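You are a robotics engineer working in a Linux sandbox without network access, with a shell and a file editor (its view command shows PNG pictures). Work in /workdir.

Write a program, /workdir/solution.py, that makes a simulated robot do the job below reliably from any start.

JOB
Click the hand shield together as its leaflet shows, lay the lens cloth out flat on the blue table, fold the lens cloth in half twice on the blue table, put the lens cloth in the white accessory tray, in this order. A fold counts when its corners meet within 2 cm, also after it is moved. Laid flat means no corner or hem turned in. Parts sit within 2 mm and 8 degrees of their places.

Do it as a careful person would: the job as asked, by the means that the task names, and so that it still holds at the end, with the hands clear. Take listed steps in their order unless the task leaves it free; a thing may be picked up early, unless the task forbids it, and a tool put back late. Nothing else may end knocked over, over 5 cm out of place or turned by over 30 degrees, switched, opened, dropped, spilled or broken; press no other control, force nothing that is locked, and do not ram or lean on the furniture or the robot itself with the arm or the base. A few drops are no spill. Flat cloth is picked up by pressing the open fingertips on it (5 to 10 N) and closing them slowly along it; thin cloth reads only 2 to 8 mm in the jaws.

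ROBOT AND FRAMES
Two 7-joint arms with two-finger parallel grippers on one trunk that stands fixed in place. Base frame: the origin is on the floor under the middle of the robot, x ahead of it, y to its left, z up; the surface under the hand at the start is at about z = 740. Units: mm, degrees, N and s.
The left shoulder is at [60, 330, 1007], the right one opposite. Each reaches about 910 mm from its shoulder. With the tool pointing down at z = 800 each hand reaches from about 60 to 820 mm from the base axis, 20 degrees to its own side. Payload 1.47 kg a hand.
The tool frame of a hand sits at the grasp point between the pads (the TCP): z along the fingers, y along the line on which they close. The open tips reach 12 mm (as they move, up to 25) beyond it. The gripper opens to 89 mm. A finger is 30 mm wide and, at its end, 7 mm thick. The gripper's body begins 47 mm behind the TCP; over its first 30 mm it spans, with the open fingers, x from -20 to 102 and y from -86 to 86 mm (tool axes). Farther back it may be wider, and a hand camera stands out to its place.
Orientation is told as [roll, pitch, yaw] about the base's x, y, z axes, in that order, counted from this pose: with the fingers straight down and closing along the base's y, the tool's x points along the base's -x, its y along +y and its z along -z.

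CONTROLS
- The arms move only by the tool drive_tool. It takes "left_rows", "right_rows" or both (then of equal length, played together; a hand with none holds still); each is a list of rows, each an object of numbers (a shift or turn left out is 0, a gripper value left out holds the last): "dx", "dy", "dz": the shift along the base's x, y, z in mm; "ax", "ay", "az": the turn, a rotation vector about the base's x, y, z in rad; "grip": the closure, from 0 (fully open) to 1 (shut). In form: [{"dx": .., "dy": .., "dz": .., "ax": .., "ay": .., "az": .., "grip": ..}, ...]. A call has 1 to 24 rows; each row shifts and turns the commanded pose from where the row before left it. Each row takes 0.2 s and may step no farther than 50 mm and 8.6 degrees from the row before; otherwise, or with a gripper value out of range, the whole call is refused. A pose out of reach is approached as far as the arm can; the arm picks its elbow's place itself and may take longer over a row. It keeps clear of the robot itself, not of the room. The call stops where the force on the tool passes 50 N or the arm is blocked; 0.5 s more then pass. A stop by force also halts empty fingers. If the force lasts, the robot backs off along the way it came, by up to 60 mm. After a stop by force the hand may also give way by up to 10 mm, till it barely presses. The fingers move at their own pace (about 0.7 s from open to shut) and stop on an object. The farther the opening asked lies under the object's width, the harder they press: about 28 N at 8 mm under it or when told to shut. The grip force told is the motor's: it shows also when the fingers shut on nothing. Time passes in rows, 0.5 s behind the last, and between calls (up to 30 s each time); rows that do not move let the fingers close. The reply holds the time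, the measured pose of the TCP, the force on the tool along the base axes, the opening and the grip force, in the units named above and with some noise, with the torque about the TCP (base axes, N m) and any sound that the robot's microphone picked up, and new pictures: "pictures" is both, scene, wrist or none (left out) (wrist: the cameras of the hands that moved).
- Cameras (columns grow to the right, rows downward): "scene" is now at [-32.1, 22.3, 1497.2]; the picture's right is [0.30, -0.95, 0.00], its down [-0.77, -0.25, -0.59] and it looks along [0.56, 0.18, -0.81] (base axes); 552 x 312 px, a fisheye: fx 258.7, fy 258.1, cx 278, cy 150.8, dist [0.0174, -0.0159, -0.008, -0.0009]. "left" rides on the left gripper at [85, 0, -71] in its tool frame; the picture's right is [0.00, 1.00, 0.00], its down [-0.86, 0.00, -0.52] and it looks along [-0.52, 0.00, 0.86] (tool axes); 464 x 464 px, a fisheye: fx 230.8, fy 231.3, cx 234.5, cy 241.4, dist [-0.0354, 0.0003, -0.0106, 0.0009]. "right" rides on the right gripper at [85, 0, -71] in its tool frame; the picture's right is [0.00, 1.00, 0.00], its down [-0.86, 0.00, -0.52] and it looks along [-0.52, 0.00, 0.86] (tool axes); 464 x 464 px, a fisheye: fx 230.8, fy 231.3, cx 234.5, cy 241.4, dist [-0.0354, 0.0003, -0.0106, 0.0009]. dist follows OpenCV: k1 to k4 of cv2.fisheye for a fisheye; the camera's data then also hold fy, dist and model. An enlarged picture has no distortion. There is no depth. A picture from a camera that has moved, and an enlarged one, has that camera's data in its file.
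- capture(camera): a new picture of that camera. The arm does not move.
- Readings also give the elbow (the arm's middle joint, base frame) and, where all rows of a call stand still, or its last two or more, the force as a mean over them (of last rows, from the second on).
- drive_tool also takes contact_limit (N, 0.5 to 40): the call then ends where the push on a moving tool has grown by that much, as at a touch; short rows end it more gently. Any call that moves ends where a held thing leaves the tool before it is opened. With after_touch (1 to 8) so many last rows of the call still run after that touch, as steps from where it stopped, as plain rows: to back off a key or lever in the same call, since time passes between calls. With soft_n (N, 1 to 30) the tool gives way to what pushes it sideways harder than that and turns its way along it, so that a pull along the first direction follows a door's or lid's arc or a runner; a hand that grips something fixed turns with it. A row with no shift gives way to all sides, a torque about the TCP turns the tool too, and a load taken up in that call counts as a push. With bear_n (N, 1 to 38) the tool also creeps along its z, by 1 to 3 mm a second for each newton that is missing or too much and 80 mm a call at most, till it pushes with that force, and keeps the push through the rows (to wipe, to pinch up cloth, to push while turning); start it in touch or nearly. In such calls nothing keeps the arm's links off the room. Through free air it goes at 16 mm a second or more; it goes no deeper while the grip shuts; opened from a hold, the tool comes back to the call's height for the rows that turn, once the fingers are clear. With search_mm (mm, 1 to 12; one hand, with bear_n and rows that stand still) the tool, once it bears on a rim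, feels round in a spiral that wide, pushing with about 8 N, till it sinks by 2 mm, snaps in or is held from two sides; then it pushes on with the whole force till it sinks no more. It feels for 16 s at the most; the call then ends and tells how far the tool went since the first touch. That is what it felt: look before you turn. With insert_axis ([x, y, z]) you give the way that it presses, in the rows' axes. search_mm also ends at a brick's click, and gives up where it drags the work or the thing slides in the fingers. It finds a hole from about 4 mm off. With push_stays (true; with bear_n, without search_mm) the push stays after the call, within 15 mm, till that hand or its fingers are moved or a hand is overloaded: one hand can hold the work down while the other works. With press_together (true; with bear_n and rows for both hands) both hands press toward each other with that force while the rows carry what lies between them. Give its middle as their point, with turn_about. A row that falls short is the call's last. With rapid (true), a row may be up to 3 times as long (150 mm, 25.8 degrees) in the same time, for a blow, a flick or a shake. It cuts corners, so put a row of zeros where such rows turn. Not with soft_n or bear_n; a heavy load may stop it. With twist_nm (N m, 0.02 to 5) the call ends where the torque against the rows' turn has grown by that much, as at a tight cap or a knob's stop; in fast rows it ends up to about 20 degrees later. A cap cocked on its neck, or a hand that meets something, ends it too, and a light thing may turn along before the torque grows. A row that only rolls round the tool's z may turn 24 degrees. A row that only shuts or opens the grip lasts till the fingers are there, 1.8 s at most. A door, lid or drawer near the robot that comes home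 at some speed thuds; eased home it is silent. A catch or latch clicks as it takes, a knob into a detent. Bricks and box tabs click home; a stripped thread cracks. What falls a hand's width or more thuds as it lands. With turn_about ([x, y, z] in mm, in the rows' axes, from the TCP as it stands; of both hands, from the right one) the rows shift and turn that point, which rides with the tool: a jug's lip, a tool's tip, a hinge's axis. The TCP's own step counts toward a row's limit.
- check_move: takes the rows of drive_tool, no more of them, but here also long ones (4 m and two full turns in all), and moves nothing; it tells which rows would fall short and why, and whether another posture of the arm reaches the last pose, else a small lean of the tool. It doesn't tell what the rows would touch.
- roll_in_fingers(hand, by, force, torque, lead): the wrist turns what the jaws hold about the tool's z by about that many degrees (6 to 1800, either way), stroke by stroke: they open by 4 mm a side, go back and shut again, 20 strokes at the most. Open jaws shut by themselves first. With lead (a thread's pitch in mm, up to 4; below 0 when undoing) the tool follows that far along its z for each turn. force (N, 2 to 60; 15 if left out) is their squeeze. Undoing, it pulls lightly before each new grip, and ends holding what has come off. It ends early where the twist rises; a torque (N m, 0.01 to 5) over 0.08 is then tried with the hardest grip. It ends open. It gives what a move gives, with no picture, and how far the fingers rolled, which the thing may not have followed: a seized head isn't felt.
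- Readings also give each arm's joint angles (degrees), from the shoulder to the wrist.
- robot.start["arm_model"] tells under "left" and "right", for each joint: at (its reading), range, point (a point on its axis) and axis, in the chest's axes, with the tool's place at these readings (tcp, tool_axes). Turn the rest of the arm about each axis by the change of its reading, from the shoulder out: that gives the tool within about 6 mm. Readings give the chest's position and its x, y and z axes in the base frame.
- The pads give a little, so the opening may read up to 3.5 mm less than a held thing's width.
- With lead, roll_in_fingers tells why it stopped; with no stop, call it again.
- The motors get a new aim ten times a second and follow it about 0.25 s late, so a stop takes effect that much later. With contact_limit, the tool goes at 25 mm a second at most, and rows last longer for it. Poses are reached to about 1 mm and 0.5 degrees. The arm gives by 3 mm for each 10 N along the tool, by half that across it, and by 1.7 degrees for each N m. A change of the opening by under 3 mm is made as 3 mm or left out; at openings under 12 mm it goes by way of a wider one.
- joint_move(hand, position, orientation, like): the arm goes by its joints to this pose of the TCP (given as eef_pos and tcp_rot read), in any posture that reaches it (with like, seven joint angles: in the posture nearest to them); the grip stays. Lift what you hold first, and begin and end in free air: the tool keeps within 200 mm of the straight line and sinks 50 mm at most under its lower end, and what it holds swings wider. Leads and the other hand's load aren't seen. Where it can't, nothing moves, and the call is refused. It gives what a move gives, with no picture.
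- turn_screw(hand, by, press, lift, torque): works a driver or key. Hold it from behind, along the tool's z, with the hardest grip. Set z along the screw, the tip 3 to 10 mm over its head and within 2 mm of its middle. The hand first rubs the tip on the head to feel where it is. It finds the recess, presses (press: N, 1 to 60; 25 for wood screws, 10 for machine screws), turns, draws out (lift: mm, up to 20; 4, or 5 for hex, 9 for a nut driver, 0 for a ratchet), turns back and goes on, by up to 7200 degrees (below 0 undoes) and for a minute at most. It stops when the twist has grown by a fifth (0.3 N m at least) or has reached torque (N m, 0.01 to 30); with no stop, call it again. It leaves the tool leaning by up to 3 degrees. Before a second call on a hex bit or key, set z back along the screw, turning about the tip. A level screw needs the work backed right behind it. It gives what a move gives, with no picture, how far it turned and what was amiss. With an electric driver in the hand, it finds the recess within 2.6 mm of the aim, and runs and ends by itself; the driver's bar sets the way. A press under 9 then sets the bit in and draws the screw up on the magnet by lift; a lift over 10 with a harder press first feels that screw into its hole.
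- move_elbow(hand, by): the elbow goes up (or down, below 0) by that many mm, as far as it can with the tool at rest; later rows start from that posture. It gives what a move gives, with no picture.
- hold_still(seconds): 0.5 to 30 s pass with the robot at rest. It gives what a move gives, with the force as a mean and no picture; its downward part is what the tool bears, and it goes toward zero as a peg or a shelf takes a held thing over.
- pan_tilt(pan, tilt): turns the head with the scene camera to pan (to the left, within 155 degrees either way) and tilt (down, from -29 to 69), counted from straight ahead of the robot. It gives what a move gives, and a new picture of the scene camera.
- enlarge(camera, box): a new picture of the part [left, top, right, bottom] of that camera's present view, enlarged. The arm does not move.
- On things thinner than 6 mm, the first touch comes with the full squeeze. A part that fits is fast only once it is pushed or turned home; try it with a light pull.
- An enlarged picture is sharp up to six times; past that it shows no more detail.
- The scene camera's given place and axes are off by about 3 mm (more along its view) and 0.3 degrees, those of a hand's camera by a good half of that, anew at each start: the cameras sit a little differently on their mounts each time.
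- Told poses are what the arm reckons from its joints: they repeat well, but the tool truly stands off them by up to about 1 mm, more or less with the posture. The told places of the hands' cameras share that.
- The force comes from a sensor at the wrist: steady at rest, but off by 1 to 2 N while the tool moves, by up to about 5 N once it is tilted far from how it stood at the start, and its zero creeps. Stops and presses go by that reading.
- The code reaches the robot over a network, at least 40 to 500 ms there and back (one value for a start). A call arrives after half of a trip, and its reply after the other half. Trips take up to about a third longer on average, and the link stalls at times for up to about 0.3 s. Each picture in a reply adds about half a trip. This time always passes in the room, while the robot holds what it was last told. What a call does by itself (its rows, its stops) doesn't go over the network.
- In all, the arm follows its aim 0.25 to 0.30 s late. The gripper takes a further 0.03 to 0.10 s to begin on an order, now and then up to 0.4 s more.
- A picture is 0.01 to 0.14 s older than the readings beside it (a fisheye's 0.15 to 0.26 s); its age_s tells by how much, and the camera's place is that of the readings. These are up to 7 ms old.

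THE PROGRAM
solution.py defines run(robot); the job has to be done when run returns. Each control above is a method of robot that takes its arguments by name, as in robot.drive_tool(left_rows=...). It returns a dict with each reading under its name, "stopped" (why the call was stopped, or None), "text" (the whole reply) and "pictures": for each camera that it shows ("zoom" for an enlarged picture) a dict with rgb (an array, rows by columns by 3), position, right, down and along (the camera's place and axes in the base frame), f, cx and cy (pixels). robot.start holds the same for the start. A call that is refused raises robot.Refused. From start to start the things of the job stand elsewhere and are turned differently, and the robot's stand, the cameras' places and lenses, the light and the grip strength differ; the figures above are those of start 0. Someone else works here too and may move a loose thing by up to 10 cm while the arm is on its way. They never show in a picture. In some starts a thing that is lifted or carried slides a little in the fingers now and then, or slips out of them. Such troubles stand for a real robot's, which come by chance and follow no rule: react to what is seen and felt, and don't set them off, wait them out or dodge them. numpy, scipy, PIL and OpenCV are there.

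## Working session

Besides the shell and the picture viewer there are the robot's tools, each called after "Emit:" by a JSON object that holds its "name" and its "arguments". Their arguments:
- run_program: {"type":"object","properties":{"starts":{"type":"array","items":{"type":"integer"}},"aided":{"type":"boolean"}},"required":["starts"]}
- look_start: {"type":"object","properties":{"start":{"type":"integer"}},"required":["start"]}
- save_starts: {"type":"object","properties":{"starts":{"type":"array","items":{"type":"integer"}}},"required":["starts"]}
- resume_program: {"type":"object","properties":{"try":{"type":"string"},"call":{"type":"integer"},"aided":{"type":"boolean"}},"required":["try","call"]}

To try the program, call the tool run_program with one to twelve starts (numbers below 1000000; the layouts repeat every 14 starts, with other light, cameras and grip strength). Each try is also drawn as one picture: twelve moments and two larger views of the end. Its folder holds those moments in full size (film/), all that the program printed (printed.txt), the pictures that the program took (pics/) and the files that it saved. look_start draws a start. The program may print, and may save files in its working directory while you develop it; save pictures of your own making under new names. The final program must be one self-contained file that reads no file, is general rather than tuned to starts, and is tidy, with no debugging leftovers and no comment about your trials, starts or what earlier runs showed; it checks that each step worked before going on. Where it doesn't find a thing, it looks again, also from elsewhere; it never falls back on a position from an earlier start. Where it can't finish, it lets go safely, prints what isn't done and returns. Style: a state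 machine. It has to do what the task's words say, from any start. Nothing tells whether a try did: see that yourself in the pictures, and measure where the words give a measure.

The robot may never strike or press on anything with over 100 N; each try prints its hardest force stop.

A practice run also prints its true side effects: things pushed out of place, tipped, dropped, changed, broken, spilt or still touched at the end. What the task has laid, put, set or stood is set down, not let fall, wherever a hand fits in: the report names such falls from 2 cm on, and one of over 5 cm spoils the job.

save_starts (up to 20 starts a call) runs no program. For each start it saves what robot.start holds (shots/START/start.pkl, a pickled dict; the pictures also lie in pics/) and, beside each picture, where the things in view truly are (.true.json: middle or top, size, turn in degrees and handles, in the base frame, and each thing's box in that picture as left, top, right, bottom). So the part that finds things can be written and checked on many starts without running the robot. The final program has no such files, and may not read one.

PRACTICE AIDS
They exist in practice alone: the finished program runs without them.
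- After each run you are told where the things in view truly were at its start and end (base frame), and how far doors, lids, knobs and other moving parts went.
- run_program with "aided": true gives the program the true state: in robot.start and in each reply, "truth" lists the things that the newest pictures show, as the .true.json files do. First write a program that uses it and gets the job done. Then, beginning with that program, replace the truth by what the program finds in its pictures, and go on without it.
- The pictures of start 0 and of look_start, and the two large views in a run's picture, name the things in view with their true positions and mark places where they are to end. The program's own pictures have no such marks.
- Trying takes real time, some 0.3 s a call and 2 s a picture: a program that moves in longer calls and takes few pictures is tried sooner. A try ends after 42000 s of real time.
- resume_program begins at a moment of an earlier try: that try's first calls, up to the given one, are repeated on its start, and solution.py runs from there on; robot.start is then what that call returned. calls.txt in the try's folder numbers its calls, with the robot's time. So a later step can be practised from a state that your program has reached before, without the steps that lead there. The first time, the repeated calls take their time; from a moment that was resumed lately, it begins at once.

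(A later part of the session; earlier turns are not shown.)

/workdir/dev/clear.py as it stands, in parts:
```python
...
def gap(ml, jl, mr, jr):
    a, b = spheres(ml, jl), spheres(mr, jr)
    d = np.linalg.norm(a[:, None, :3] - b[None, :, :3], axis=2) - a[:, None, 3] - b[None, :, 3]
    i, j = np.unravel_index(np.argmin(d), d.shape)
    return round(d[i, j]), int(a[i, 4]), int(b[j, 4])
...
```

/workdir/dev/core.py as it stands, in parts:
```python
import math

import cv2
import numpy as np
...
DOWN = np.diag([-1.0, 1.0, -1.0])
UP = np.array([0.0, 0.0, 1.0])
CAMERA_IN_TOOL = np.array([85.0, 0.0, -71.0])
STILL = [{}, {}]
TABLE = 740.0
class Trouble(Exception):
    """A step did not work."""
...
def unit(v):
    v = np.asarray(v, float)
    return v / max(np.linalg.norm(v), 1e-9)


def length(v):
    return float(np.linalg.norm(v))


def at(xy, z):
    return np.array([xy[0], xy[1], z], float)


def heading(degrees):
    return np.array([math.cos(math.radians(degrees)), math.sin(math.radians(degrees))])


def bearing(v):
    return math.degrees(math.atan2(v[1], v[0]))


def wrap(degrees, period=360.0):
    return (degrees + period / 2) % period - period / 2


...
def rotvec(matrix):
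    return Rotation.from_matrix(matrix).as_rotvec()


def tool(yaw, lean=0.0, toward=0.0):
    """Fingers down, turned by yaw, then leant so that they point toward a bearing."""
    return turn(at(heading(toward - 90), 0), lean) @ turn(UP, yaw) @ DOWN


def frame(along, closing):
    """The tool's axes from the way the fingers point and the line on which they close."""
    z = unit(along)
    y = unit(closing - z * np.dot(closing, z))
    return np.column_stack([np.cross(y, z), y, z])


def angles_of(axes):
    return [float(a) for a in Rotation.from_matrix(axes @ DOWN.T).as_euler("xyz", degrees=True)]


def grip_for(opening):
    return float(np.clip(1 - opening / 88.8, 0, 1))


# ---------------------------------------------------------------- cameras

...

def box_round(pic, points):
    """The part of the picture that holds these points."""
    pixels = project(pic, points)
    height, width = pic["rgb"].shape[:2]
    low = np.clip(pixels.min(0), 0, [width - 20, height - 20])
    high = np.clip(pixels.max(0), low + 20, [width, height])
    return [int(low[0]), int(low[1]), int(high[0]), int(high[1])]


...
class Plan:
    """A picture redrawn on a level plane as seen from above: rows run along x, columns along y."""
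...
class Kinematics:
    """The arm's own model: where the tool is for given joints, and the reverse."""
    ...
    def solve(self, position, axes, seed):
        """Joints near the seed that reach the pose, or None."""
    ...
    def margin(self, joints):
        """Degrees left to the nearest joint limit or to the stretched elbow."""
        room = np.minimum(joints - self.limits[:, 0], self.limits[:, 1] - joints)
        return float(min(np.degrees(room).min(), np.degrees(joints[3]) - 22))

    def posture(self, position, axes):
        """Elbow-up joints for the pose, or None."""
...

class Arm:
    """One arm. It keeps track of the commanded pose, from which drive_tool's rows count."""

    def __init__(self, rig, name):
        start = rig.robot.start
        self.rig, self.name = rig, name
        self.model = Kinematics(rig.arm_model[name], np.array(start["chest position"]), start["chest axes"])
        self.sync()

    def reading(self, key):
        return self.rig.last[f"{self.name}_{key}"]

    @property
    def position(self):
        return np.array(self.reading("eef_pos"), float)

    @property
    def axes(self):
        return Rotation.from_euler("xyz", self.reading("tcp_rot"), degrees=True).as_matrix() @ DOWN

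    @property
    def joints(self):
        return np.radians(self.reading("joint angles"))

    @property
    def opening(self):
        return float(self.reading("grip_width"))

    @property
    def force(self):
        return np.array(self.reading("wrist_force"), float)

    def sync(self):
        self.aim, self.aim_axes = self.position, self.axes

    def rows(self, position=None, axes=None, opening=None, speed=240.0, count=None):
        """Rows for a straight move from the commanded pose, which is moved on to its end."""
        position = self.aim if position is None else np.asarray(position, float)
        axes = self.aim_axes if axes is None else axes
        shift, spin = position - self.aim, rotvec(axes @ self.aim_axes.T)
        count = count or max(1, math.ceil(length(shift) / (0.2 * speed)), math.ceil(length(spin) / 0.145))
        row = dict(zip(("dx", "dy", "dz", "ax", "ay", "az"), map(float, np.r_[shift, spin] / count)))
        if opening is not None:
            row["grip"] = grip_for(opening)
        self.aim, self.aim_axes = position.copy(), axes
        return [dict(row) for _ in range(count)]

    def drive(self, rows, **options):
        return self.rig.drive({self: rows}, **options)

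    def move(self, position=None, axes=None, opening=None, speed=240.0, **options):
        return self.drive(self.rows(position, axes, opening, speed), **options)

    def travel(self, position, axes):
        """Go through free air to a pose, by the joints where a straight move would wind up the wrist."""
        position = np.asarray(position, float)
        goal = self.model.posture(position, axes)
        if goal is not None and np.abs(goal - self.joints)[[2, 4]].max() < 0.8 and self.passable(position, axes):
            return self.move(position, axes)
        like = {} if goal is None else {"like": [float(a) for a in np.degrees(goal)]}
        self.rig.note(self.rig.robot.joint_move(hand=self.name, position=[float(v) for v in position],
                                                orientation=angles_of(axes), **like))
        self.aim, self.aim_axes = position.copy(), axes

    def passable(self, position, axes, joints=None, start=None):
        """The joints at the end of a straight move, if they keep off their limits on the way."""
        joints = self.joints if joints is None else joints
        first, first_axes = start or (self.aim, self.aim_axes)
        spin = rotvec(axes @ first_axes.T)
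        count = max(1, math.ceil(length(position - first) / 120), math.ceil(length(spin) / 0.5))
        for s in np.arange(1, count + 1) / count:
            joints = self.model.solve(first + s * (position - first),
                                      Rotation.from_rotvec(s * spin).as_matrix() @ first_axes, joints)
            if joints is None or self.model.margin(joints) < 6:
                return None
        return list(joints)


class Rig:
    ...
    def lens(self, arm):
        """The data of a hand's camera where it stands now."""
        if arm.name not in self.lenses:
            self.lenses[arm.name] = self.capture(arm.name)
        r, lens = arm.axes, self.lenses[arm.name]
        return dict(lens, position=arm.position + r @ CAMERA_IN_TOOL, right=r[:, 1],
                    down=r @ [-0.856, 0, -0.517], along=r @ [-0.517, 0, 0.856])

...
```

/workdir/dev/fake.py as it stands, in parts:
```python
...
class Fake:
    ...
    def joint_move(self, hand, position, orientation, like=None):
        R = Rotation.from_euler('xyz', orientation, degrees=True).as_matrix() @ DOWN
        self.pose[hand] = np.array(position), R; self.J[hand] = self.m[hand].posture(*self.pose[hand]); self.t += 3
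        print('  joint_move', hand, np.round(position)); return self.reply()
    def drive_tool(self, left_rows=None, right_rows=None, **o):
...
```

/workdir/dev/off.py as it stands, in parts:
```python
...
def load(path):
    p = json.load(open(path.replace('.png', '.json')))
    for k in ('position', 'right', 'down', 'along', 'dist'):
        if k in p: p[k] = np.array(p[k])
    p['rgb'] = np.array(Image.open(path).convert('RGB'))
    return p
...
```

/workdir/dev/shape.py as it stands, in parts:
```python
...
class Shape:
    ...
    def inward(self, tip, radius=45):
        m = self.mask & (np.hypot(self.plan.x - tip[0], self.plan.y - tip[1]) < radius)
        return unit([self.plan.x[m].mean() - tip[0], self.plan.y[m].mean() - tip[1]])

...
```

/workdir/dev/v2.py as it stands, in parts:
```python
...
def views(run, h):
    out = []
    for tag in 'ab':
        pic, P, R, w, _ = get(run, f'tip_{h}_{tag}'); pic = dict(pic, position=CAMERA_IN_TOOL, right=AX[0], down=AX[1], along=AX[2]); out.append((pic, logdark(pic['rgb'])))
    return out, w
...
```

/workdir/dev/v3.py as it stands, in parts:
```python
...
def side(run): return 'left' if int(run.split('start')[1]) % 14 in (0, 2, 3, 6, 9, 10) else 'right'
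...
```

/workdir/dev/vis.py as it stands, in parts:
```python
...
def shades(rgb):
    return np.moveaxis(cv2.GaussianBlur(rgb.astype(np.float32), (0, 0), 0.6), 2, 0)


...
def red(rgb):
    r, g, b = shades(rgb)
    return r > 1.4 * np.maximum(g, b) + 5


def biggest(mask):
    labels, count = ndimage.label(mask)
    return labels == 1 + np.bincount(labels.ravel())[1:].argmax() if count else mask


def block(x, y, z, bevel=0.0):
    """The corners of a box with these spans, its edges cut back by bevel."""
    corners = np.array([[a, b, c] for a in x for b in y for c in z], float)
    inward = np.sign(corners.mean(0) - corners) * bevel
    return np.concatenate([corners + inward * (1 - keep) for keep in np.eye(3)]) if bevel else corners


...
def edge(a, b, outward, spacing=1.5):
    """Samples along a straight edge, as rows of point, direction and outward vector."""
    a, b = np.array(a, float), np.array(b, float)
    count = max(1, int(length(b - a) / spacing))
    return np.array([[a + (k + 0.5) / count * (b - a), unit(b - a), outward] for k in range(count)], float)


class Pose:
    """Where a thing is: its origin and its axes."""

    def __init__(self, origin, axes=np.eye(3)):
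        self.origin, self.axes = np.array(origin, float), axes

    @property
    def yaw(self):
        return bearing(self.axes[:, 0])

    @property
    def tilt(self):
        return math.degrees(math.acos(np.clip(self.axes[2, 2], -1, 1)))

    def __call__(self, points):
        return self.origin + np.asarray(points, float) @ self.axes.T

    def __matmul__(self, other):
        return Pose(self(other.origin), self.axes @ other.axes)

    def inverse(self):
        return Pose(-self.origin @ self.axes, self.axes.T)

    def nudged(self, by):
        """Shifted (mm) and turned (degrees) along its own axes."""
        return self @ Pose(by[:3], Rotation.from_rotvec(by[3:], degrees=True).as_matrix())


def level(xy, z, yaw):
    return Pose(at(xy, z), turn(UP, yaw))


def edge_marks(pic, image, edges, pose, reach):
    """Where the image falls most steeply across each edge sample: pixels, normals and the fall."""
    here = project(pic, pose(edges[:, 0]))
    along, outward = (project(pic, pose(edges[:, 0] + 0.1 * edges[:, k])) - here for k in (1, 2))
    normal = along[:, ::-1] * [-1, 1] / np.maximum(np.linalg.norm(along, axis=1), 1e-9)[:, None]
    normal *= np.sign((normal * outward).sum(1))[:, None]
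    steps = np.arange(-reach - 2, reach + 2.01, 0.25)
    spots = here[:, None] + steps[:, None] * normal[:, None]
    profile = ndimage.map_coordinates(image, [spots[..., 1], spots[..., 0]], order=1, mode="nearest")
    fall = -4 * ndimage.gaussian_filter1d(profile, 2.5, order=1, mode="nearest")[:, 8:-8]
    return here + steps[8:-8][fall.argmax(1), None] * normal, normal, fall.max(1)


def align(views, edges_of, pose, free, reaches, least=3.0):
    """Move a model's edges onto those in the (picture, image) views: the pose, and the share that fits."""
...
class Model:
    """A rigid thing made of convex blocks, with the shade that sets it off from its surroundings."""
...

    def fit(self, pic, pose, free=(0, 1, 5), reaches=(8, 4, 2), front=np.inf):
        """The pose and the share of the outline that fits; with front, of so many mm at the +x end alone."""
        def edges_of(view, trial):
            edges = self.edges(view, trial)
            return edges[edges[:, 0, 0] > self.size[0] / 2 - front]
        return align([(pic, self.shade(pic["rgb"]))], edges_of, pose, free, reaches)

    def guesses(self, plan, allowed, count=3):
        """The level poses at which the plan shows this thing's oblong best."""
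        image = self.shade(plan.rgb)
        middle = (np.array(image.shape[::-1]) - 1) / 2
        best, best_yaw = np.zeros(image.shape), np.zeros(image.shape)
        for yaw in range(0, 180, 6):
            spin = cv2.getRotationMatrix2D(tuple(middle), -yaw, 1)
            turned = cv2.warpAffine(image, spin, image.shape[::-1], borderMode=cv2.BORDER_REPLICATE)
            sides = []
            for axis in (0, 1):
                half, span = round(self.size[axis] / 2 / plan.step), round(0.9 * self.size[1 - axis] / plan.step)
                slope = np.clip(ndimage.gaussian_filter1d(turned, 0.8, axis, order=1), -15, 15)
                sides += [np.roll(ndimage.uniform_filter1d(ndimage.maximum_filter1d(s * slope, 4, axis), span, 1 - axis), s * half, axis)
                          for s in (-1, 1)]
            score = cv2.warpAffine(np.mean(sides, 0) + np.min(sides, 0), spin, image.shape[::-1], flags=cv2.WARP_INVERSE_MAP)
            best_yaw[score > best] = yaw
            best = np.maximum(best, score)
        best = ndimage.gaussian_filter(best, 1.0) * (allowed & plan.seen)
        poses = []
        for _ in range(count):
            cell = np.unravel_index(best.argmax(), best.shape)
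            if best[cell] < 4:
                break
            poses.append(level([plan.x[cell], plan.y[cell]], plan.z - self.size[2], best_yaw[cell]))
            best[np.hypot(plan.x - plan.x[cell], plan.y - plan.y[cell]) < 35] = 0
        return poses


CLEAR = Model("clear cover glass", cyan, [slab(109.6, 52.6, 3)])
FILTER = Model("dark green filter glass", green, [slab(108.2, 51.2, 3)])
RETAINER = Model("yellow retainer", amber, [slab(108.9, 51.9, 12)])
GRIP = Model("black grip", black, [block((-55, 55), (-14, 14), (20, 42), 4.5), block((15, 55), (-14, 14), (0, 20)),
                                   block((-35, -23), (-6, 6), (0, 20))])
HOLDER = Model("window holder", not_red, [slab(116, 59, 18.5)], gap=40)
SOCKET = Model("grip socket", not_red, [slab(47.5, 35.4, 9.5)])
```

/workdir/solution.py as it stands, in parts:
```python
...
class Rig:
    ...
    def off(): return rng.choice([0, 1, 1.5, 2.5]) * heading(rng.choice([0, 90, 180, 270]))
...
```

View /workdir/pics/m.png

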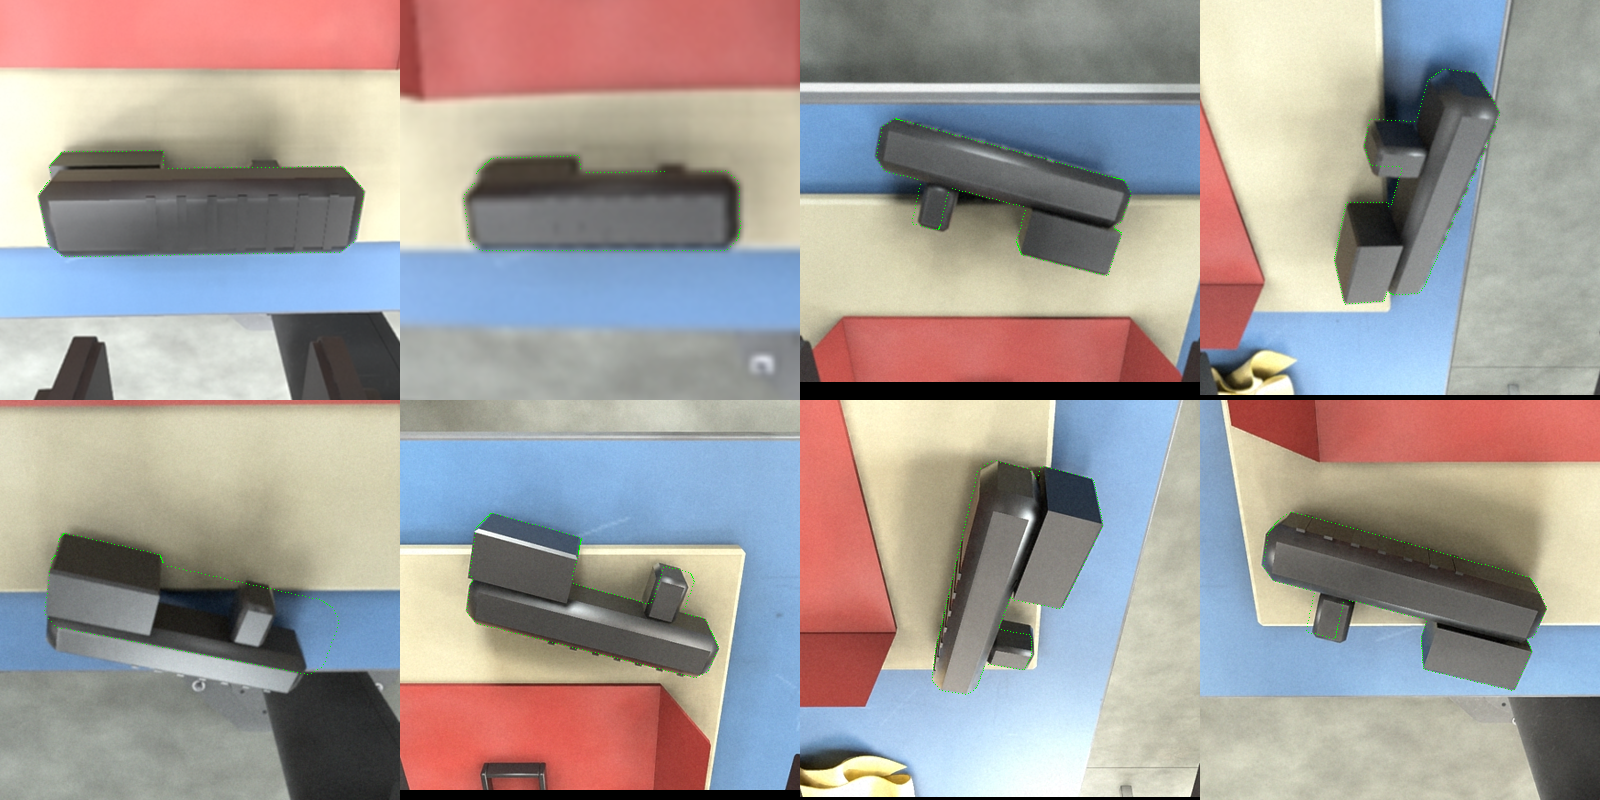

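```bash
cd /workdir/dev; cp core.py core_old.py; python3 - <<'E'
s = open('core.py').read()
s = s.replace('''import math
''', '''import math
from enum import Enum
''', 1)
# Pose moves into the geometry section
v = open('vis.py').read()
a = v.index('class Pose:'); b = v.index('def edge_marks')
pose = v[a:b]; v = v[:a] + v[b:]
s = s.replace('# ---------------------------------------------------------------- cameras', pose + '# ---------------------------------------------------------------- cameras')
a = s.index('class Arm:')
s = s[:a] + '''class Arm:
    """One arm with its camera. It keeps track of the commanded pose, from which drive_tool's rows count."""

    def __init__(self, rig, name):
        start = rig.robot.start
        self.rig, self.name, self.side = rig, name, 1 if name == "left" else -1
        self.model = Kinematics(start["arm_model"][name], np.array(start["chest position"]), start["chest axes"])
        self.lens, self.lens_error = None, np.zeros(3)
        self.sync()

    def reading(self, key):
        return self.rig.last[f"{self.name}_{key}"]

    @property
    def position(self):
        return np.array(self.reading("eef_pos"), float)

    @property
    def axes(self):
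        return Rotation.from_euler("xyz", self.reading("tcp_rot"), degrees=True).as_matrix() @ DOWN

    @property
    def pose(self):
        return Pose(self.position, self.axes)

    @property
    def joints(self):
        return np.radians(self.reading("joint angles"))

    @property
    def opening(self):
        return float(self.reading("grip_width"))

    @property
    def force(self):
        return np.array(self.reading("wrist_force"), float)

    @property
    def torque(self):
        return 1000 * np.array(self.reading("torque"), float)

    def holds(self, width):
        return abs(self.opening - width) < 4.5 and self.reading("grasp_force") > 6

    def sync(self):
        self.aim, self.aim_axes = self.position, self.axes

    def rows(self, position=None, axes=None, opening=None, speed=240.0, count=None):
        """Rows for a straight move from the commanded pose, which is moved on to its end."""
        position = self.aim if position is None else np.asarray(position, float)
        axes = self.aim_axes if axes is None else axes
        shift, spin = position - self.aim, rotvec(axes @ self.aim_axes.T)
        count = count or max(1, math.ceil(length(shift) / (0.2 * speed)), math.ceil(length(spin) / 0.145))
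        row = dict(zip(("dx", "dy", "dz", "ax", "ay", "az"), map(float, np.r_[shift, spin] / count)))
        if opening is not None:
            row["grip"] = grip_for(opening)
        self.aim, self.aim_axes = position.copy(), axes
        return [dict(row) for _ in range(count)]

    def drive(self, rows, **options):
        return self.rig.drive({self: rows}, **options)

    def move(self, position=None, axes=None, opening=None, speed=240.0, **options):
        return self.drive(self.rows(position, axes, opening, speed), **options)

    def feel(self, position, limit=4.0):
        """Move slowly; tells whether the tool touched something on the way."""
        return bool(self.move(position, speed=25, contact_limit=limit)["stopped"])

    def home_in(self, goal):
        """Correct the command until the readings show the goal."""
        for _ in range(4):
            miss, twist = goal.origin - self.position, goal.axes @ self.axes.T
            if length(miss * [1, 1, 0.4]) < 0.3 and length(rotvec(twist)) < 0.006:
                return
            self.drive(self.rows(self.aim + miss, twist @ self.aim_axes) + STILL)

    def travel(self, position, axes, opening=None):
        """Go through free air to a pose, by the joints where a straight move would wind up the wrist."""
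        position = np.asarray(position, float)
        goal = self.model.posture(position, axes)
        if goal is None:
            raise Trouble(f"the {self.name} hand does not reach {np.round(position)}")
        if np.abs(goal - self.joints)[[2, 4]].max() > 1.2 or not self.passable(position, axes):
            self.move(at(self.aim, max(self.aim[2], 910)))
            self.aim, self.aim_axes = at(position, max(position[2], 910)), axes
            self.rig.note(self.rig.robot.joint_move(hand=self.name, position=self.aim.tolist(),
                                                    orientation=angles_of(axes), like=np.degrees(goal).tolist()))
            self.sync()
        self.drive(self.rows(position, axes, opening) + STILL)

    def passable(self, position, axes):
        """Whether the joints keep off their limits on the straight way to a pose."""
        joints, spin = self.joints, rotvec(axes @ self.aim_axes.T)
        count = max(1, math.ceil(length(position - self.aim) / 120), math.ceil(length(spin) / 0.5))
        for s in np.arange(1, count + 1) / count:
            joints = self.model.solve(self.aim + s * (position - self.aim),
                                      Rotation.from_rotvec(s * spin).as_matrix() @ self.aim_axes, joints)
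            if joints is None or self.model.margin(joints) < 3:
                return False
        return True

    def park(self):
        self.travel([330, 480 * self.side, 1020], tool(180))

    def look(self, points=None):
        """A picture of the hand's camera, enlarged round the points if there are any."""
        if points is None:
            pic = self.rig.capture(self.name)
        else:
            now = mounted(self.lens, self.pose)
            pic = self.rig.enlarge(self.name, box_round(now, points))
        return dict(pic, position=pic["position"] - self.axes @ self.lens_error)


class Rig:
    """The robot with its two arms and its latest readings."""

    def __init__(self, robot):
        self.robot, self.last = robot, robot.start
        self.arms = self.left, self.right = Arm(self, "left"), Arm(self, "right")

    def note(self, reply):
        self.last = {**self.last, **reply}
        return reply

    def drive(self, plan, **options):
        """Play rows for one or both arms. Any stop but an expected touch is a Trouble."""
        count = max(len(rows) for rows in plan.values())
        plan = {arm: rows + [{}] * (count - len(rows)) for arm, rows in plan.items()}
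        for first in range(0, count, 24):
            part = {f"{arm.name}_rows": rows[first:first + 24] for arm, rows in plan.items()}
            reply = self.note(self.robot.drive_tool(**part, **options))
            if reply["stopped"]:
                break
        for arm in plan:
            if reply["stopped"] or "bear_n" in options or length(arm.aim - arm.position) > 12 + length(arm.force):
                arm.sync()
        if reply["stopped"] and not ("contact_limit" in options and "changed by" in reply["stopped"]):
            raise Trouble(reply["stopped"])
        return reply

    def capture(self, camera):
        return self.robot.capture(camera=camera)["pictures"][camera]

    def enlarge(self, camera, box):
        return self.robot.enlarge(camera=camera, box=box)["pictures"]["zoom"]
'''
s = s.replace('''def box_round(''', '''def mounted(pic, hand):
    """A hand camera's data with the tool at this pose."""
    return dict(pic, position=hand(CAMERA_IN_TOOL), right=hand.axes[:, 1],
                down=hand.axes @ [-0.856, 0, -0.517], along=hand.axes @ [-0.517, 0, 0.856])


def box_round(''')
open('core.py', 'w').write(s)

a = v.index('    def fit('); b = v.index('    def guesses(')
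v = v[:a] + '''    def fit(self, pic, pose, free=(0, 1, 5), reaches=(8, 4, 2, 1.5), front=np.inf):
        """The pose and the share of the outline that fits; with front, of so many mm at the +x end alone."""
        def edges_of(view, trial):
            edges = self.edges(view, trial)
            return edges[edges[:, 0, 0] > self.size[0] / 2 - front]
        scale = pic["f"] / length(pic["position"] - pose.origin)
        return align([(pic, self.shade(pic["rgb"]))], edges_of, pose, free, [max(2, r * scale) for r in reaches])

    def stances(self, guess):
        """The ways in which it may rest at a guessed place, each with the freedoms that this leaves."""
        yield guess, (0, 1, 5)

    def locate(self, pic, guess):
        """The best fit near a guess; a tilted or raised pose is taken only where it fits clearly better."""
        fits = []
        for stance, free in self.stances(guess):
            flat, share = self.fit(pic, stance, free, (11, 7, 3, 1.5))
            loose, loose_share = self.fit(pic, flat, range(6), (4, 3, 2, 1.5))
            fits.append((loose, loose_share) if loose_share > share + 0.1 else (flat, share))
        return max(fits, key=lambda fit: fit[1])

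''' + v[b:]
v = v.replace('''CLEAR = Model(''', '''class GripModel(Model):
    """The grip has a foot at one end, and may have fallen on its side."""

    def stances(self, guess):
        for yaw in (guess.yaw, guess.yaw + 180):
            upright = level(guess.origin, guess.origin[2], yaw)
            yield upright, (0, 1, 5)
            for roll in (90, -90):
                for middle in (12, 30):
                    yield upright.nudged([0, 0, 14, roll, 0, 0]).nudged([0, 0, -middle, 0, 0, 0]), (0, 2, 4)


def calibrate(arm):
    """Find where the hand's camera truly sits from how it sees the open fingers."""
    half = arm.opening / 2
    edges = np.concatenate([e for s in (-1, 1) for e in (
        edge([15, s * (half + 7.29), -2], [15, s * (half + 7.29), 9], [0, s, 0], 0.6),
        edge([14, s * (half + 3.5), 12.55], [14, s * (half + 6), 12.55], UP, 0.2),
        edge([-11, s * half, 11.98], [11, s * half, 11.98], UP, 1),
        edge([-15.06, s * half, -12], [-15.06, s * half, 7], [-1, 0, 0], 1))])
    arm.lens, views, to_tool = arm.rig.capture(arm.name), [], arm.pose.inverse()
    for box in ([95, 270, 175, 350], [294, 270, 374, 350]):
        pic = mounted(arm.rig.enlarge(arm.name, box), Pose(np.zeros(3)))
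        views.append((pic, -60 * np.log(shades(pic["rgb"]).max(0) + 20)))
    fingers, share = align(views, lambda pic, pose: edges, Pose(np.zeros(3)), (0, 1, 2), (40, 12, 4, 2), 1.5)
    eye = CAMERA_IN_TOOL - fingers.origin + [0.35, 0.1, -2.2]
    error = to_tool(arm.lens["position"]) - eye
    if share > 0.2 and length(error) < 7:
        arm.lens_error = error


CLEAR = Model(''')
v = v.replace('GRIP = Model("black grip", black, [block((-55, 55), (-14, 14), (20, 42), 4.5), block((15, 55), (-14, 14), (0, 20)),\n                                   block((-35, -23), (-6, 6), (0, 20))])',
 'GRIP = GripModel("black grip", black, [block((-55, 55), (-14, 14), (20, 42), 4.5), block((15, 55), (-14, 14), (0, 20)),\n                                       block((-32, -20), (-6, 6), (0, 20))])')
open('vis.py', 'w').write(v)
E
cat > asm.py <<'E'
# ---------------------------------------------------------------- the hand shield

FLIP = np.diag([1.0, -1.0, -1.0])
BOARD = TABLE + 10
SHELL_FLOOR = BOARD + 3
CLEARANCE = BOARD + 48
HOVER = 5.0


class Part:
    """A part of the shield: the height at which it waits, how it lies in the fingers and where it goes."""

    def __init__(self, model, mount, rest, seat, depth, ahead=0.0, play=(1.7, 3.0), snaps=False):
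        self.model, self.mount, self.rest, self.play, self.snaps = model, mount, rest, play, snaps
        self.width = model.size[1] - 0.8
        self.seat = Pose([-ahead, 0, seat])
        self.hold = Pose([-ahead, 0, depth], FLIP)
        self.rim = mount.size[2] - seat


PARTS = (Part(CLEAR, HOLDER, BOARD + 8, 5.5, 21),
         Part(FILTER, HOLDER, BOARD + 8, 8.5, 21),
         Part(CLEAR, HOLDER, BOARD + 8, 11.5, 21),
         Part(RETAINER, HOLDER, BOARD, 15, 26, play=(2.0, 4.0), snaps=True),
         Part(GRIP, SOCKET, BOARD, 0, 47, ahead=35, play=(8.0, 8.0), snaps=True))


def raised(pose, by):
    return Pose(pose.origin + by * UP, pose.axes)


def handy(arm, hands, bias=0.0):
    """Of several poses of the tool, the one for which the wrist turns least."""
    return min(hands, key=lambda hand: abs(wrap(hand.yaw - bearing(hand.origin - arm.model.shoulder) - bias)))


def is_green(pic, pose):
    r, g, b = np.median(Plan(pic, pose.origin, 15, pose.origin[2], 3.0).rgb.reshape(-1, 3), axis=0)
    return g > 1.2 * max(r, b)


class Shield:
    """Finding the shield's parts and putting them in."""

    def __init__(self, rig):
        self.rig, self.todo = rig, list(PARTS)
        self.middle = self.spot_shell()
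        self.arm, self.helper = (rig.left, rig.right) if self.middle[1] > 110 else (rig.right, rig.left)
        self.mounts, self.overview, self.emptied, self.surveys = {}, None, [], 0
        self.found = self.held = None
        self.snapped = False

    @property
    def part(self):
        return self.todo[0]

    @property
    def place(self):
        """Where the present part belongs."""
        return self.mounts[self.part.mount] @ self.part.seat

    def spot_shell(self):
        """The middle of the red shell, as the head sees it."""
        for pan in (None, 15, -15, 40):
            if pan is not None:
                for arm in self.rig.arms:
                    arm.park()
                self.rig.robot.pan_tilt(pan=pan, tilt=54)
            plan = Plan(self.rig.capture("scene"), (600, 100), (300, 550), BOARD + 15, 4.0)
            shell = biggest(ndimage.binary_opening(red(plan.rgb) & plan.seen, iterations=2))
            if shell.sum() * plan.step ** 2 > 38000:
                return np.array([plan.x[shell].mean(), plan.y[shell].mean()])
        raise Trouble("the shield's shell is not in sight")

    def survey(self):
        """Look over the board from high up, each time from another place, and find the holder and the socket."""
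        offset = ((-50, -85), (-90, -20), (-60, -170), (-130, -90))[self.surveys % 4]
        self.surveys += 1
        axes = tool(180, 8, 0)
        self.arm.travel(at(self.middle + offset, TABLE + 370) - axes @ CAMERA_IN_TOOL, axes, 70)
        self.overview, self.emptied = self.arm.look(), []
        plan = Plan(self.overview, self.middle, 260, SHELL_FLOOR + HOLDER.size[2], 2.0)
        shell = ndimage.binary_fill_holes(biggest(ndimage.binary_opening(red(plan.rgb), iterations=2)))
        fits = [HOLDER.locate(self.overview, guess) for guess in HOLDER.guesses(plan, shell)]
        holder, share = max(fits, key=lambda fit: fit[1], default=(None, 0))
        if share < 0.55:
            raise Trouble("the window holder is not in sight")
        self.middle = np.array([plan.x[shell].mean(), plan.y[shell].mean()])
        outward = bearing(holder.origin[:2] - self.middle)
        ahead = outward + wrap(holder.yaw + 90 - outward, 180)
        self.mounts[HOLDER] = level(holder.origin, holder.origin[2], ahead - 90 * self.arm.side)
        self.mounts[SOCKET] = level(holder.origin[:2] - 100 * heading(ahead), holder.origin[2], ahead)

    def look_down(self, target, yaw):
        """A picture from 160 mm straight over a point, with the camera toward a bearing."""
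        axes = tool(yaw + 180)
        self.arm.travel(target + 160 * UP - axes @ CAMERA_IN_TOOL, axes)
        return self.arm.look()

    def measure_mount(self):
        """Measure the present part's holder or socket from above; gives the picture."""
        model = self.part.mount
        guess = self.mounts[model]
        pic = self.look_down(guess(model.size * UP), guess.yaw)
        pose, share = model.fit(pic, guess, reaches=(6, 3, 2, 1.5))
        if share < 0.45:
            raise Trouble(f"the {model.name} is not where it was")
        self.mounts[model] = pose
        return pic

    def find(self):
        """Pick the part out in the overview and measure it from nearby."""
        part, model = self.part, self.part.model
        plan = Plan(self.overview, self.middle + [-40, -70], 340, part.rest + model.size[2], 2.0)
        allowed = plan.x > self.middle[0] - 330
        for place in self.emptied:
            allowed &= np.hypot(plan.x - place[0], plan.y - place[1]) > 25
        fits = [model.locate(self.overview, guess) for guess in model.guesses(plan, allowed, 4)]
        fits = [(pose, share) for pose, share in fits if share > 0.6 and (model is not FILTER or is_green(self.overview, pose))]
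        if not fits:
            raise Trouble(f"the {model.name} is not in sight")
        best = max(share for _, share in fits)
        first_of_kind = part is next(p for p in PARTS if p.model is model)
        pose = (min if first_of_kind else max)((pose for pose, share in fits if share > best - 0.2),
                                               key=lambda pose: length(pose.origin - self.place.origin))
        centre = pose(model.size * UP / 2)
        aside = [-60, 0, 10] if model is GRIP else np.zeros(3)
        pic = self.look_down(centre + aside, self.grasp(pose).yaw)
        self.found, share = model.locate(pic, level(centre, part.rest, pose.yaw))
        if share < 0.65:
            raise Trouble(f"the {model.name} is not where it was")

    def grasp(self, pose):
        """The tool's pose for taking the part where it lies."""
        turns = (0,) if self.part.model is GRIP and pose.tilt < 45 else (0, 180)
        hands = [pose.nudged([0, 0, 0, 0, 0, yaw]) @ self.part.hold.inverse() for yaw in turns]
        return handy(self.arm, hands, -35 * self.arm.side)

    def take(self, arm, hand, width):
        """Go down over a thing with the tool at this pose and shut the fingers on it."""
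        along = hand.axes[:, 2]
        over = hand.origin - 45 * along
        arm.travel(at(over, max(over[2], CLEARANCE + 25)), hand.axes, width + 16)
        arm.drive(arm.rows(hand.origin - 22 * along) + STILL)
        arm.home_in(Pose(hand.origin - 22 * along, hand.axes))
        if arm.feel(arm.aim + 22 * along):
            if length(arm.position - hand.origin) > 9:
                raise Trouble("the fingers came down on something")
            arm.move(arm.aim - 3.5 * along)
        arm.drive(STILL[:1] + arm.rows(opening=width - (12 if self.part.snaps else 5)))
        if not arm.holds(width):
            raise Trouble(f"the {self.part.model.name} is not in the fingers")

    def pick(self):
        """Take the part; tells whether it is already over its seat."""
        self.take(self.arm, self.grasp(self.found), self.part.width)
        self.held = self.part.hold
        self.emptied.append(self.found.origin)
        return self.part.snaps and length(self.found.origin - self.place.origin) < 4

    def carry(self, hand):
        """Lift what is held over the shell's walls and bring it above a pose of the tool."""
        arm, height = self.arm, CLEARANCE + max(self.held.origin[2], 23)
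        arm.move(at(arm.aim, max(height, arm.aim[2])), speed=160)
        arm.travel(at(hand.origin, height), hand.axes)

    def set_down(self, place):
        arm, hand = self.arm, place @ self.held.inverse()
        self.carry(hand)
        arm.move(hand.origin + 16 * UP)
        arm.feel(hand.origin - 12 * UP, 2.5)
        self.let_go()

    def let_go(self):
        arm, self.held = self.arm, None
        arm.drive(arm.rows(opening=arm.opening + 12) + arm.rows(at(arm.aim, CLEARANCE + 45)))

    def stand_up(self):
        """The helper lifts the fallen grip and hands it over, so that it can be set down on its foot."""
        arm, helper, lying = self.arm, self.helper, self.found
        hands = [Pose(lying([x, 0, 21]) + 13 * UP, tool(lying.yaw + (x > 0) * 180)) for x in (-26, 35)]
        hand = handy(helper, hands)
        end = -1 if hand is hands[1] else 1
        arm.park()
        self.take(helper, hand, GRIP.size[2])
        helper.move(helper.aim + 90 * UP)
        taking = Pose([430, 60 * arm.side, TABLE + 200], tool(180, 45, -90 * arm.side))
        up, back = -taking.axes[:, 2], unit([0, -arm.side, 1]) * np.sign(lying.axes[2, 1])
        grip = Pose(taking.origin, np.column_stack([np.cross(back, up), back, up]))
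        giving = Pose(grip([35 if end < 0 else -26, 0, 21]) + 13 * unit([0, -arm.side, 1]),
                      frame(unit([0, arm.side, -1]), up))
        if giving.axes[:, 0] @ grip.axes[:, 0] * end > 0:
            giving = giving.nudged([0, 0, 0, 0, 0, 180])
        helper.travel(giving.origin, giving.axes)
        held = Pose([-35, 0, 47], np.diag([end, -end, -1.0]))
        self.take(arm, grip @ held.inverse(), self.part.width)
        self.held = held
        helper.drive(helper.rows(opening=72) + helper.rows(helper.aim - 90 * giving.axes[:, 2]))
        helper.park()
        front = self.mounts[SOCKET].nudged([-116, 0, BOARD - SHELL_FLOOR, 0, 0, 0])
        spots = [front.nudged([0, 0, 0, 0, 0, yaw]) @ held.inverse() for yaw in (90, -90)]
        self.found = handy(arm, spots) @ held
        self.set_down(self.found)

    def size_up(self):
        """Bring the part over the shell and see how it lies in the fingers; tells whether that will do."""
        arm, part = self.arm, self.part
        self.carry((self.place @ part.hold.inverse()).nudged([35, 0, 0, 0, 0, 0]))
        guess = arm.pose @ part.hold
        pic = arm.look(guess(block((15 if part.model is GRIP else -65, 68), (-36, 36), (-5, 15))))
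        if part.model is GRIP:
            pose, share = GRIP.fit(pic, guess, (0, 1, 2), (10, 6, 3, 1.5, 1), front=8)
        else:
            pose, share = part.model.fit(pic, guess, (0, 1, 2, 4), (8, 4, 2, 1.5, 1))
        if share < 0.35:
            return False
        self.held = arm.pose.inverse() @ pose
        slide = part.hold.inverse() @ self.held
        return abs(slide.origin[0]) < part.play[0] and abs(slide.origin[2]) < part.play[1] and slide.tilt < 3

    def line_up(self):
        """Hold the part just over the rim and compare its front end with the mount's in one picture."""
        arm, part = self.arm, self.part
        hover = raised(self.place @ self.held.inverse(), part.rim + HOVER)
        arm.drive(arm.rows(at(hover.origin, arm.aim[2]), hover.axes) + arm.rows(hover.origin + 10 * UP))
        if arm.feel(hover.origin):
            raise Trouble(f"the {part.model.name} touched before the rim")
        arm.drive(STILL)
        mount, size = self.mounts[part.mount], part.mount.size
        pic = arm.look(mount(block((size[0] / 2 - 30, size[0] / 2 + 12), (-size[1] / 2 - 9, size[1] / 2 + 9), (0, size[2]))))
        mount, share = part.mount.fit(pic, mount, (0, 1), (4, 2, 1, 0.7), front=10)
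        if share < 0.5:
            raise Trouble(f"the {part.mount.name} is not where it was")
        self.mounts[part.mount] = mount
        pose, share = part.model.fit(pic, arm.pose @ self.held, (0,), (1.6, 1, 0.7), front=1)
        if share > 0.5:
            self.held = arm.pose.inverse() @ pose

    def enter(self):
        """Dip the part below the rim. Where it catches, the torque tells on which side."""
        arm, part = self.arm, self.part
        hover = raised(self.place @ self.held.inverse(), part.rim + HOVER)
        dip = (HOVER + (4.5 if part.snaps else 2.5)) * UP
        for _ in range(5):
            arm.home_in(hover)
            force, torque = arm.force, arm.torque
            arm.drive(arm.rows(arm.aim - dip, speed=20) + STILL + STILL)
            force = arm.force - force
            torque = arm.torque - torque - np.cross(-self.held.origin[2] * UP, force)
            lever = np.array([-torque[1], torque[0]]) / max(force[2], 1)
            if force[2] < 1.3 or (part.model is RETAINER and length(lever) < 12):
                return
            arm.drive(arm.rows(arm.aim + dip) + STILL)
            hover = Pose(hover.origin - at(0.8 * unit(lever), 0), hover.axes)
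        raise Trouble(f"the {part.model.name} does not go in")

    def seat(self):
        """Lower the part to its seat, and press it home if it is one that snaps in."""
        arm, part = self.arm, self.part
        depth = (self.place @ self.held.inverse()).origin[2]
        if arm.force[2] < 3:
            arm.feel(arm.aim - (arm.position[2] - depth + 3) * UP, 3.0)
        if arm.position[2] > depth + (4.5 if part.snaps else 2.5):
            raise Trouble(f"the {part.model.name} jams")
        if part.snaps:
            self.snapped = self.press()
        self.let_go()

    def press(self):
        """Push harder step by step until it snaps. The arm gives outward under load, so the push leans inward."""
        arm, snapped = self.arm, False
        start, top = arm.position, arm.position[2]
        push = 0.35 * unit(at(arm.model.shoulder - start, 0)) - UP
        for force in (20, 29, 35, 40, 44, 46):
            step = 0.62 * (force - arm.force[2]) * push + 0.15 * at(arm.force, 0)
            snapped = "snap" in arm.drive(arm.rows(arm.aim + step, speed=30) + STILL)["text"]
            if snapped or arm.position[2] < top - 5:
                break
        arm.drive(arm.rows(at(start, arm.position[2]), speed=40) + STILL[:1])
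        return snapped

    def check(self):
        """Look whether the present part sits in its place, and if so tick it off."""
        part = self.part
        if part.model is GRIP:
            pic = self.look_down(self.place([0, 55, 30]), self.place.yaw)
        else:
            pic = self.measure_mount()
        pose, share = part.model.fit(pic, self.place, reaches=(3, 2, 1.8))
        error = self.place.inverse() @ pose
        if share > 0.6 and length(error.origin) < 3 and abs(error.yaw) < 4 and (self.snapped or not part.snaps):
            self.todo.pop(0)
            self.snapped = False
            return True
        return False
E
cat > top_asm.py <<'E'
State = Enum("State", "PREPARE SURVEY FIND_PART STAND_GRIP_UP PICK_PART LINE_UP SEAT_PART CHECK_PART DONE GIVE_UP")


class Job:
    def __init__(self, robot):
        self.rig, self.shield, self.troubles, self.doubt = Rig(robot), None, 0, False

    def run(self):
        state = State.PREPARE
        while state not in (State.DONE, State.GIVE_UP):
            try:
                log('==', state.name)
                state = getattr(self, state.name.lower())()
            except (Trouble, self.rig.robot.Refused) as trouble:
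                print(state.name, trouble); log('!!', trouble)
                state = self.recover()
        print(state.name, self.rig.last['t'])

    def prepare(self):
        for arm in self.rig.arms:
            calibrate(arm); log('lens', arm.name, np.round(arm.lens_error, 2))
        self.shield = Shield(self.rig)
        self.shield.helper.park()
        return State.SURVEY

    def survey(self):
        self.shield.survey()
        if self.doubt:
            self.doubt = False
            if self.shield.check():
                return self.next_part()
        else:
            self.shield.measure_mount()
        return State.FIND_PART

    def next_part(self):
        if not self.shield.todo:
            return State.DONE
        if self.shield.part.mount is SOCKET:
            self.shield.measure_mount()
        return State.FIND_PART

    def find_part(self):
        self.shield.find()
        return State.STAND_GRIP_UP if self.shield.part.model is GRIP and self.shield.found.tilt > 45 else State.PICK_PART

    def stand_grip_up(self):
        self.shield.stand_up()
        return State.SURVEY

    def pick_part(self):
        return State.SEAT_PART if self.shield.pick() else State.LINE_UP

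    def line_up(self):
        if not self.shield.size_up():
            raise Trouble("the part has slid in the fingers")
        self.shield.line_up()
        self.shield.enter()
        return State.SEAT_PART

    def seat_part(self):
        self.shield.seat()
        return State.CHECK_PART

    def check_part(self):
        if not self.shield.check():
            raise Trouble("the part does not sit in its place")
        return self.next_part()

    def recover(self):
        self.troubles += 1
        shield = self.shield
        for _ in range(3):
            try:
                for arm in self.rig.arms:
                    arm.sync()
                if shield.held is not None and shield.arm.holds(shield.part.width):
                    shield.set_down(shield.found)
                else:
                    shield.let_go()
                shield.helper.park()
                break
            except (Trouble, self.rig.robot.Refused) as t:
                log('!! again', t)
        self.doubt = True
        return State.SURVEY if self.troubles < 5 else State.GIVE_UP


def run(robot):
    Job(robot).run()
E
cat > dbg.py <<'E'
# ---- development only
import os, pickle
def log(*a):
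    with open('log.txt', 'a') as f: print(*a, file=f)
def keep(name, obj):
    pickle.dump(obj, open(name + '.pkl', 'wb'))
def truth(o, name):
    for t in o.get('truth') or []:
        if t['name'] == name: return t
_note = Rig.note
def _n(self, r):
    _note(self, r)
    s = 't%.1f' % r.get('t', -1)
    for a in self.arms:
        k = np.r_[a.position * 8, a.opening, a.axes.ravel() * 50, a.force]
        if np.abs(getattr(a, '_k', 1e9) - k).max() > 1.5:
            a._k = k
            s += f" {a.name[0]} {a.reading('eef_pos')} {a.reading('tcp_rot')} F{a.reading('wrist_force')} T{a.reading('torque')} w{a.opening}/{a.reading('grasp_force')} J{[int(j) for j in a.reading('joint angles')]}".replace(', ', ',')
    known = ('t:', 'left_', 'right_', 'chest', 'head', 'pictures', 'left joints', 'right joints', 'stops so')
    extra = [l for l in r.get('text', '').split('\n') if not l.startswith(known)]
    log(s, str(r.get('stopped') or '')[:70], ' | '.join(l[:200] for l in extra if l != r.get('stopped')))
    return r
Rig.note = _n
SEEN = {'n': 0, 'truth': None}
def _cap(self, camera):
    r = self.robot.capture(camera=camera); SEEN['truth'] = r.get('truth'); return r['pictures'][camera]
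def _enl(self, camera, box):
    r = self.robot.enlarge(camera=camera, box=box); SEEN['truth'] = r.get('truth'); return r['pictures']['zoom']
Rig.capture, Rig.enlarge = _cap, _enl
_look = Arm.look
def _l(self, points=None):
    import inspect
    pic = _look(self, points); SEEN['n'] += 1
    names = [f.function for f in inspect.stack()[1:3]]; tag = '%03d_%s' % (SEEN['n'], names[1] if names[0] in ('look_down', 'see') else names[0])
    keep('p_' + tag, (pic, self.position, self.axes, self.opening, SEEN['truth']))
    log('  pic', tag, *[f"{t['name'].split()[1]}{t['centre']}y{t['yaw']}t{t['tilt']}".replace('.0', '').replace(', ', ',') for t in SEEN['truth'] or [] if any(k in t['name'] for k in ('glass', 'shield'))] if LOG_PARTS else [])
    return pic
Arm.look = _l
LOG_PARTS = True
_fit = Model.fit
def _f(self, pic, pose, free=(0, 1, 5), reaches=(8, 4, 2, 1.5), front=np.inf):
    import inspect
    p, s = _fit(self, pic, pose, free, reaches, front)
    if inspect.stack()[1].function != 'locate':
        d = pose.inverse() @ p; log('    fit', self.name, np.round(p.origin, 1), 'yaw %.1f' % p.yaw, 'moved', np.round(d.origin, 2), np.round(np.degrees(rotvec(d.axes)), 1), 'share %.2f' % s)
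    return p, s
Model.fit = _f
_loc = Model.locate
def _lc(self, pic, guess):
    p, s = _loc(self, pic, guess); log('    locate', self.name, np.round(p(self.size * UP / 2), 1), 'yaw %.1f tilt %.1f share %.2f' % (p.yaw, p.tilt, s)); return p, s
Model.locate = _lc
E
cat > mk.sh <<'E'
#!/bin/bash
cd /workdir/dev; cat core.py vis.py dbg.py "$@" > ../solution.py; python3 -m py_compile ../solution.py; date
E
./mk.sh asm.py top_asm.py
```

```text
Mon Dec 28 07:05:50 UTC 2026
```

```bash
cd /workdir/dev; python3 - <<'E'
s = open('asm.py').read()
s = s.replace('''        best = max(share for _, share in fits)
        first_of_kind = part is next(p for p in PARTS if p.model is model)
        pose = (min if first_of_kind else max)((pose for pose, share in fits if share > best - 0.2),
                                               key=lambda pose: length(pose.origin - self.place.origin))
''', '''        # The first clear glass is the one nearer to the holder; the second must not be taken for the first.
        distance_counts = {PARTS[0]: -0.001, PARTS[2]: 0.001}.get(part, 0)
        pose, _ = max(fits, key=lambda fit: fit[1] + distance_counts * length(fit[0].origin - self.place.origin))
''')
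s = s.replace("hand.axes, width + 16)", "hand.axes, width + (22 if self.part.snaps else 15))")
open('asm.py', 'w').write(s)
E
./mk.sh asm.py top_asm.py; cat > t4.py <<'E'
import sys, pickle; sys.path.insert(0, '/workdir'); sys.path.insert(0, '/workdir/dev')
from solution import *
import clear
st = pickle.load(open('/workdir/shots/0/start.pkl', 'rb'))
K = {h: Kinematics(st['arm_model'][h], np.array(st['chest position']), st['chest axes']) for h in ('left', 'right')}
for side, M, H in ((1, 'left', 'right'), (-1, 'right', 'left')):
  for s in (1, -1):
    for end in (1, -1):
        taking = Pose([430, 60 * side, TABLE + 200], tool(180, 45, -90 * side))
        up, back = -taking.axes[:, 2], unit([0, -side, 1]) * s
        grip = Pose(taking.origin, np.column_stack([np.cross(back, up), back, up]))
        giving = Pose(grip([35 if end < 0 else -26, 0, 21]) + 13 * unit([0, -side, 1]), frame(unit([0, side, -1]), up))
        if giving.axes[:, 0] @ grip.axes[:, 0] * end > 0: giving = giving.nudged([0, 0, 0, 0, 0, 180])
        hand = grip @ Pose([-35, 0, 47], np.diag([end, -end, -1.0])).inverse()
        a, b = K[M].posture(hand.origin, hand.axes), K[H].posture(giving.origin, giving.axes)
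        print(M, s, end, None if a is None else np.degrees(a).astype(int), None if b is None else np.degrees(b).astype(int), np.round(hand.axes[:, 0]), np.round(giving.axes[:, 0]),
              clear.gap(K['left'], a if side > 0 else b, K['right'], b if side > 0 else a) if a is not None and b is not None else '')
E
python3 t4.py
```

```text
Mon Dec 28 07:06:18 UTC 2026
left 1 1 [ 23 -19  -6 145  54  52 163] [ 34   4   0 122  61  40  -9] [-1. -0. -0.] [1. 0. 0.] (28, 5, 5)
left 1 -1 [ 16  -6  -3 132  55  56 -19] [ 44  -3  -2 133  64  35 171] [1. 0. 0.] [-1. -0. -0.] (36, 5, 5)
left -1 1 [ 16  -6  -3 132  55  56 -19] [ 43  -2  -2 131  64  36 171] [1. 0. 0.] [-1. -0. -0.] (28, 5, 5)
left -1 -1 [ 23 -19  -6 145  54  52 163] [ 32   5   2 121  61  41  -9] [-1. -0. -0.] [1. 0. 0.] (37, 5, 5)
right 1 1 [ 16  -6  -3 132  55  56 -19] [ 43  -2  -2 131  64  36 171] [1. 0. 0.] [-1. -0.  0.] (28, 5, 5)
right 1 -1 [ 23 -19  -6 145  54  52 163] [ 32   5   2 121  61  41  -9] [-1.  0.  0.] [1. 0. 0.] (37, 5, 5)
right -1 1 [ 23 -19  -6 145  54  52 163] [ 34   4   0 122  61  40  -9] [-1.  0.  0.] [1. 0. 0.] (28, 5, 5)
right -1 -1 [ 16  -6  -3 132  55  56 -19] [ 44  -4  -2 133  64  35 171] [1. 0. 0.] [-1. -0.  0.] (36, 5, 5)
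```

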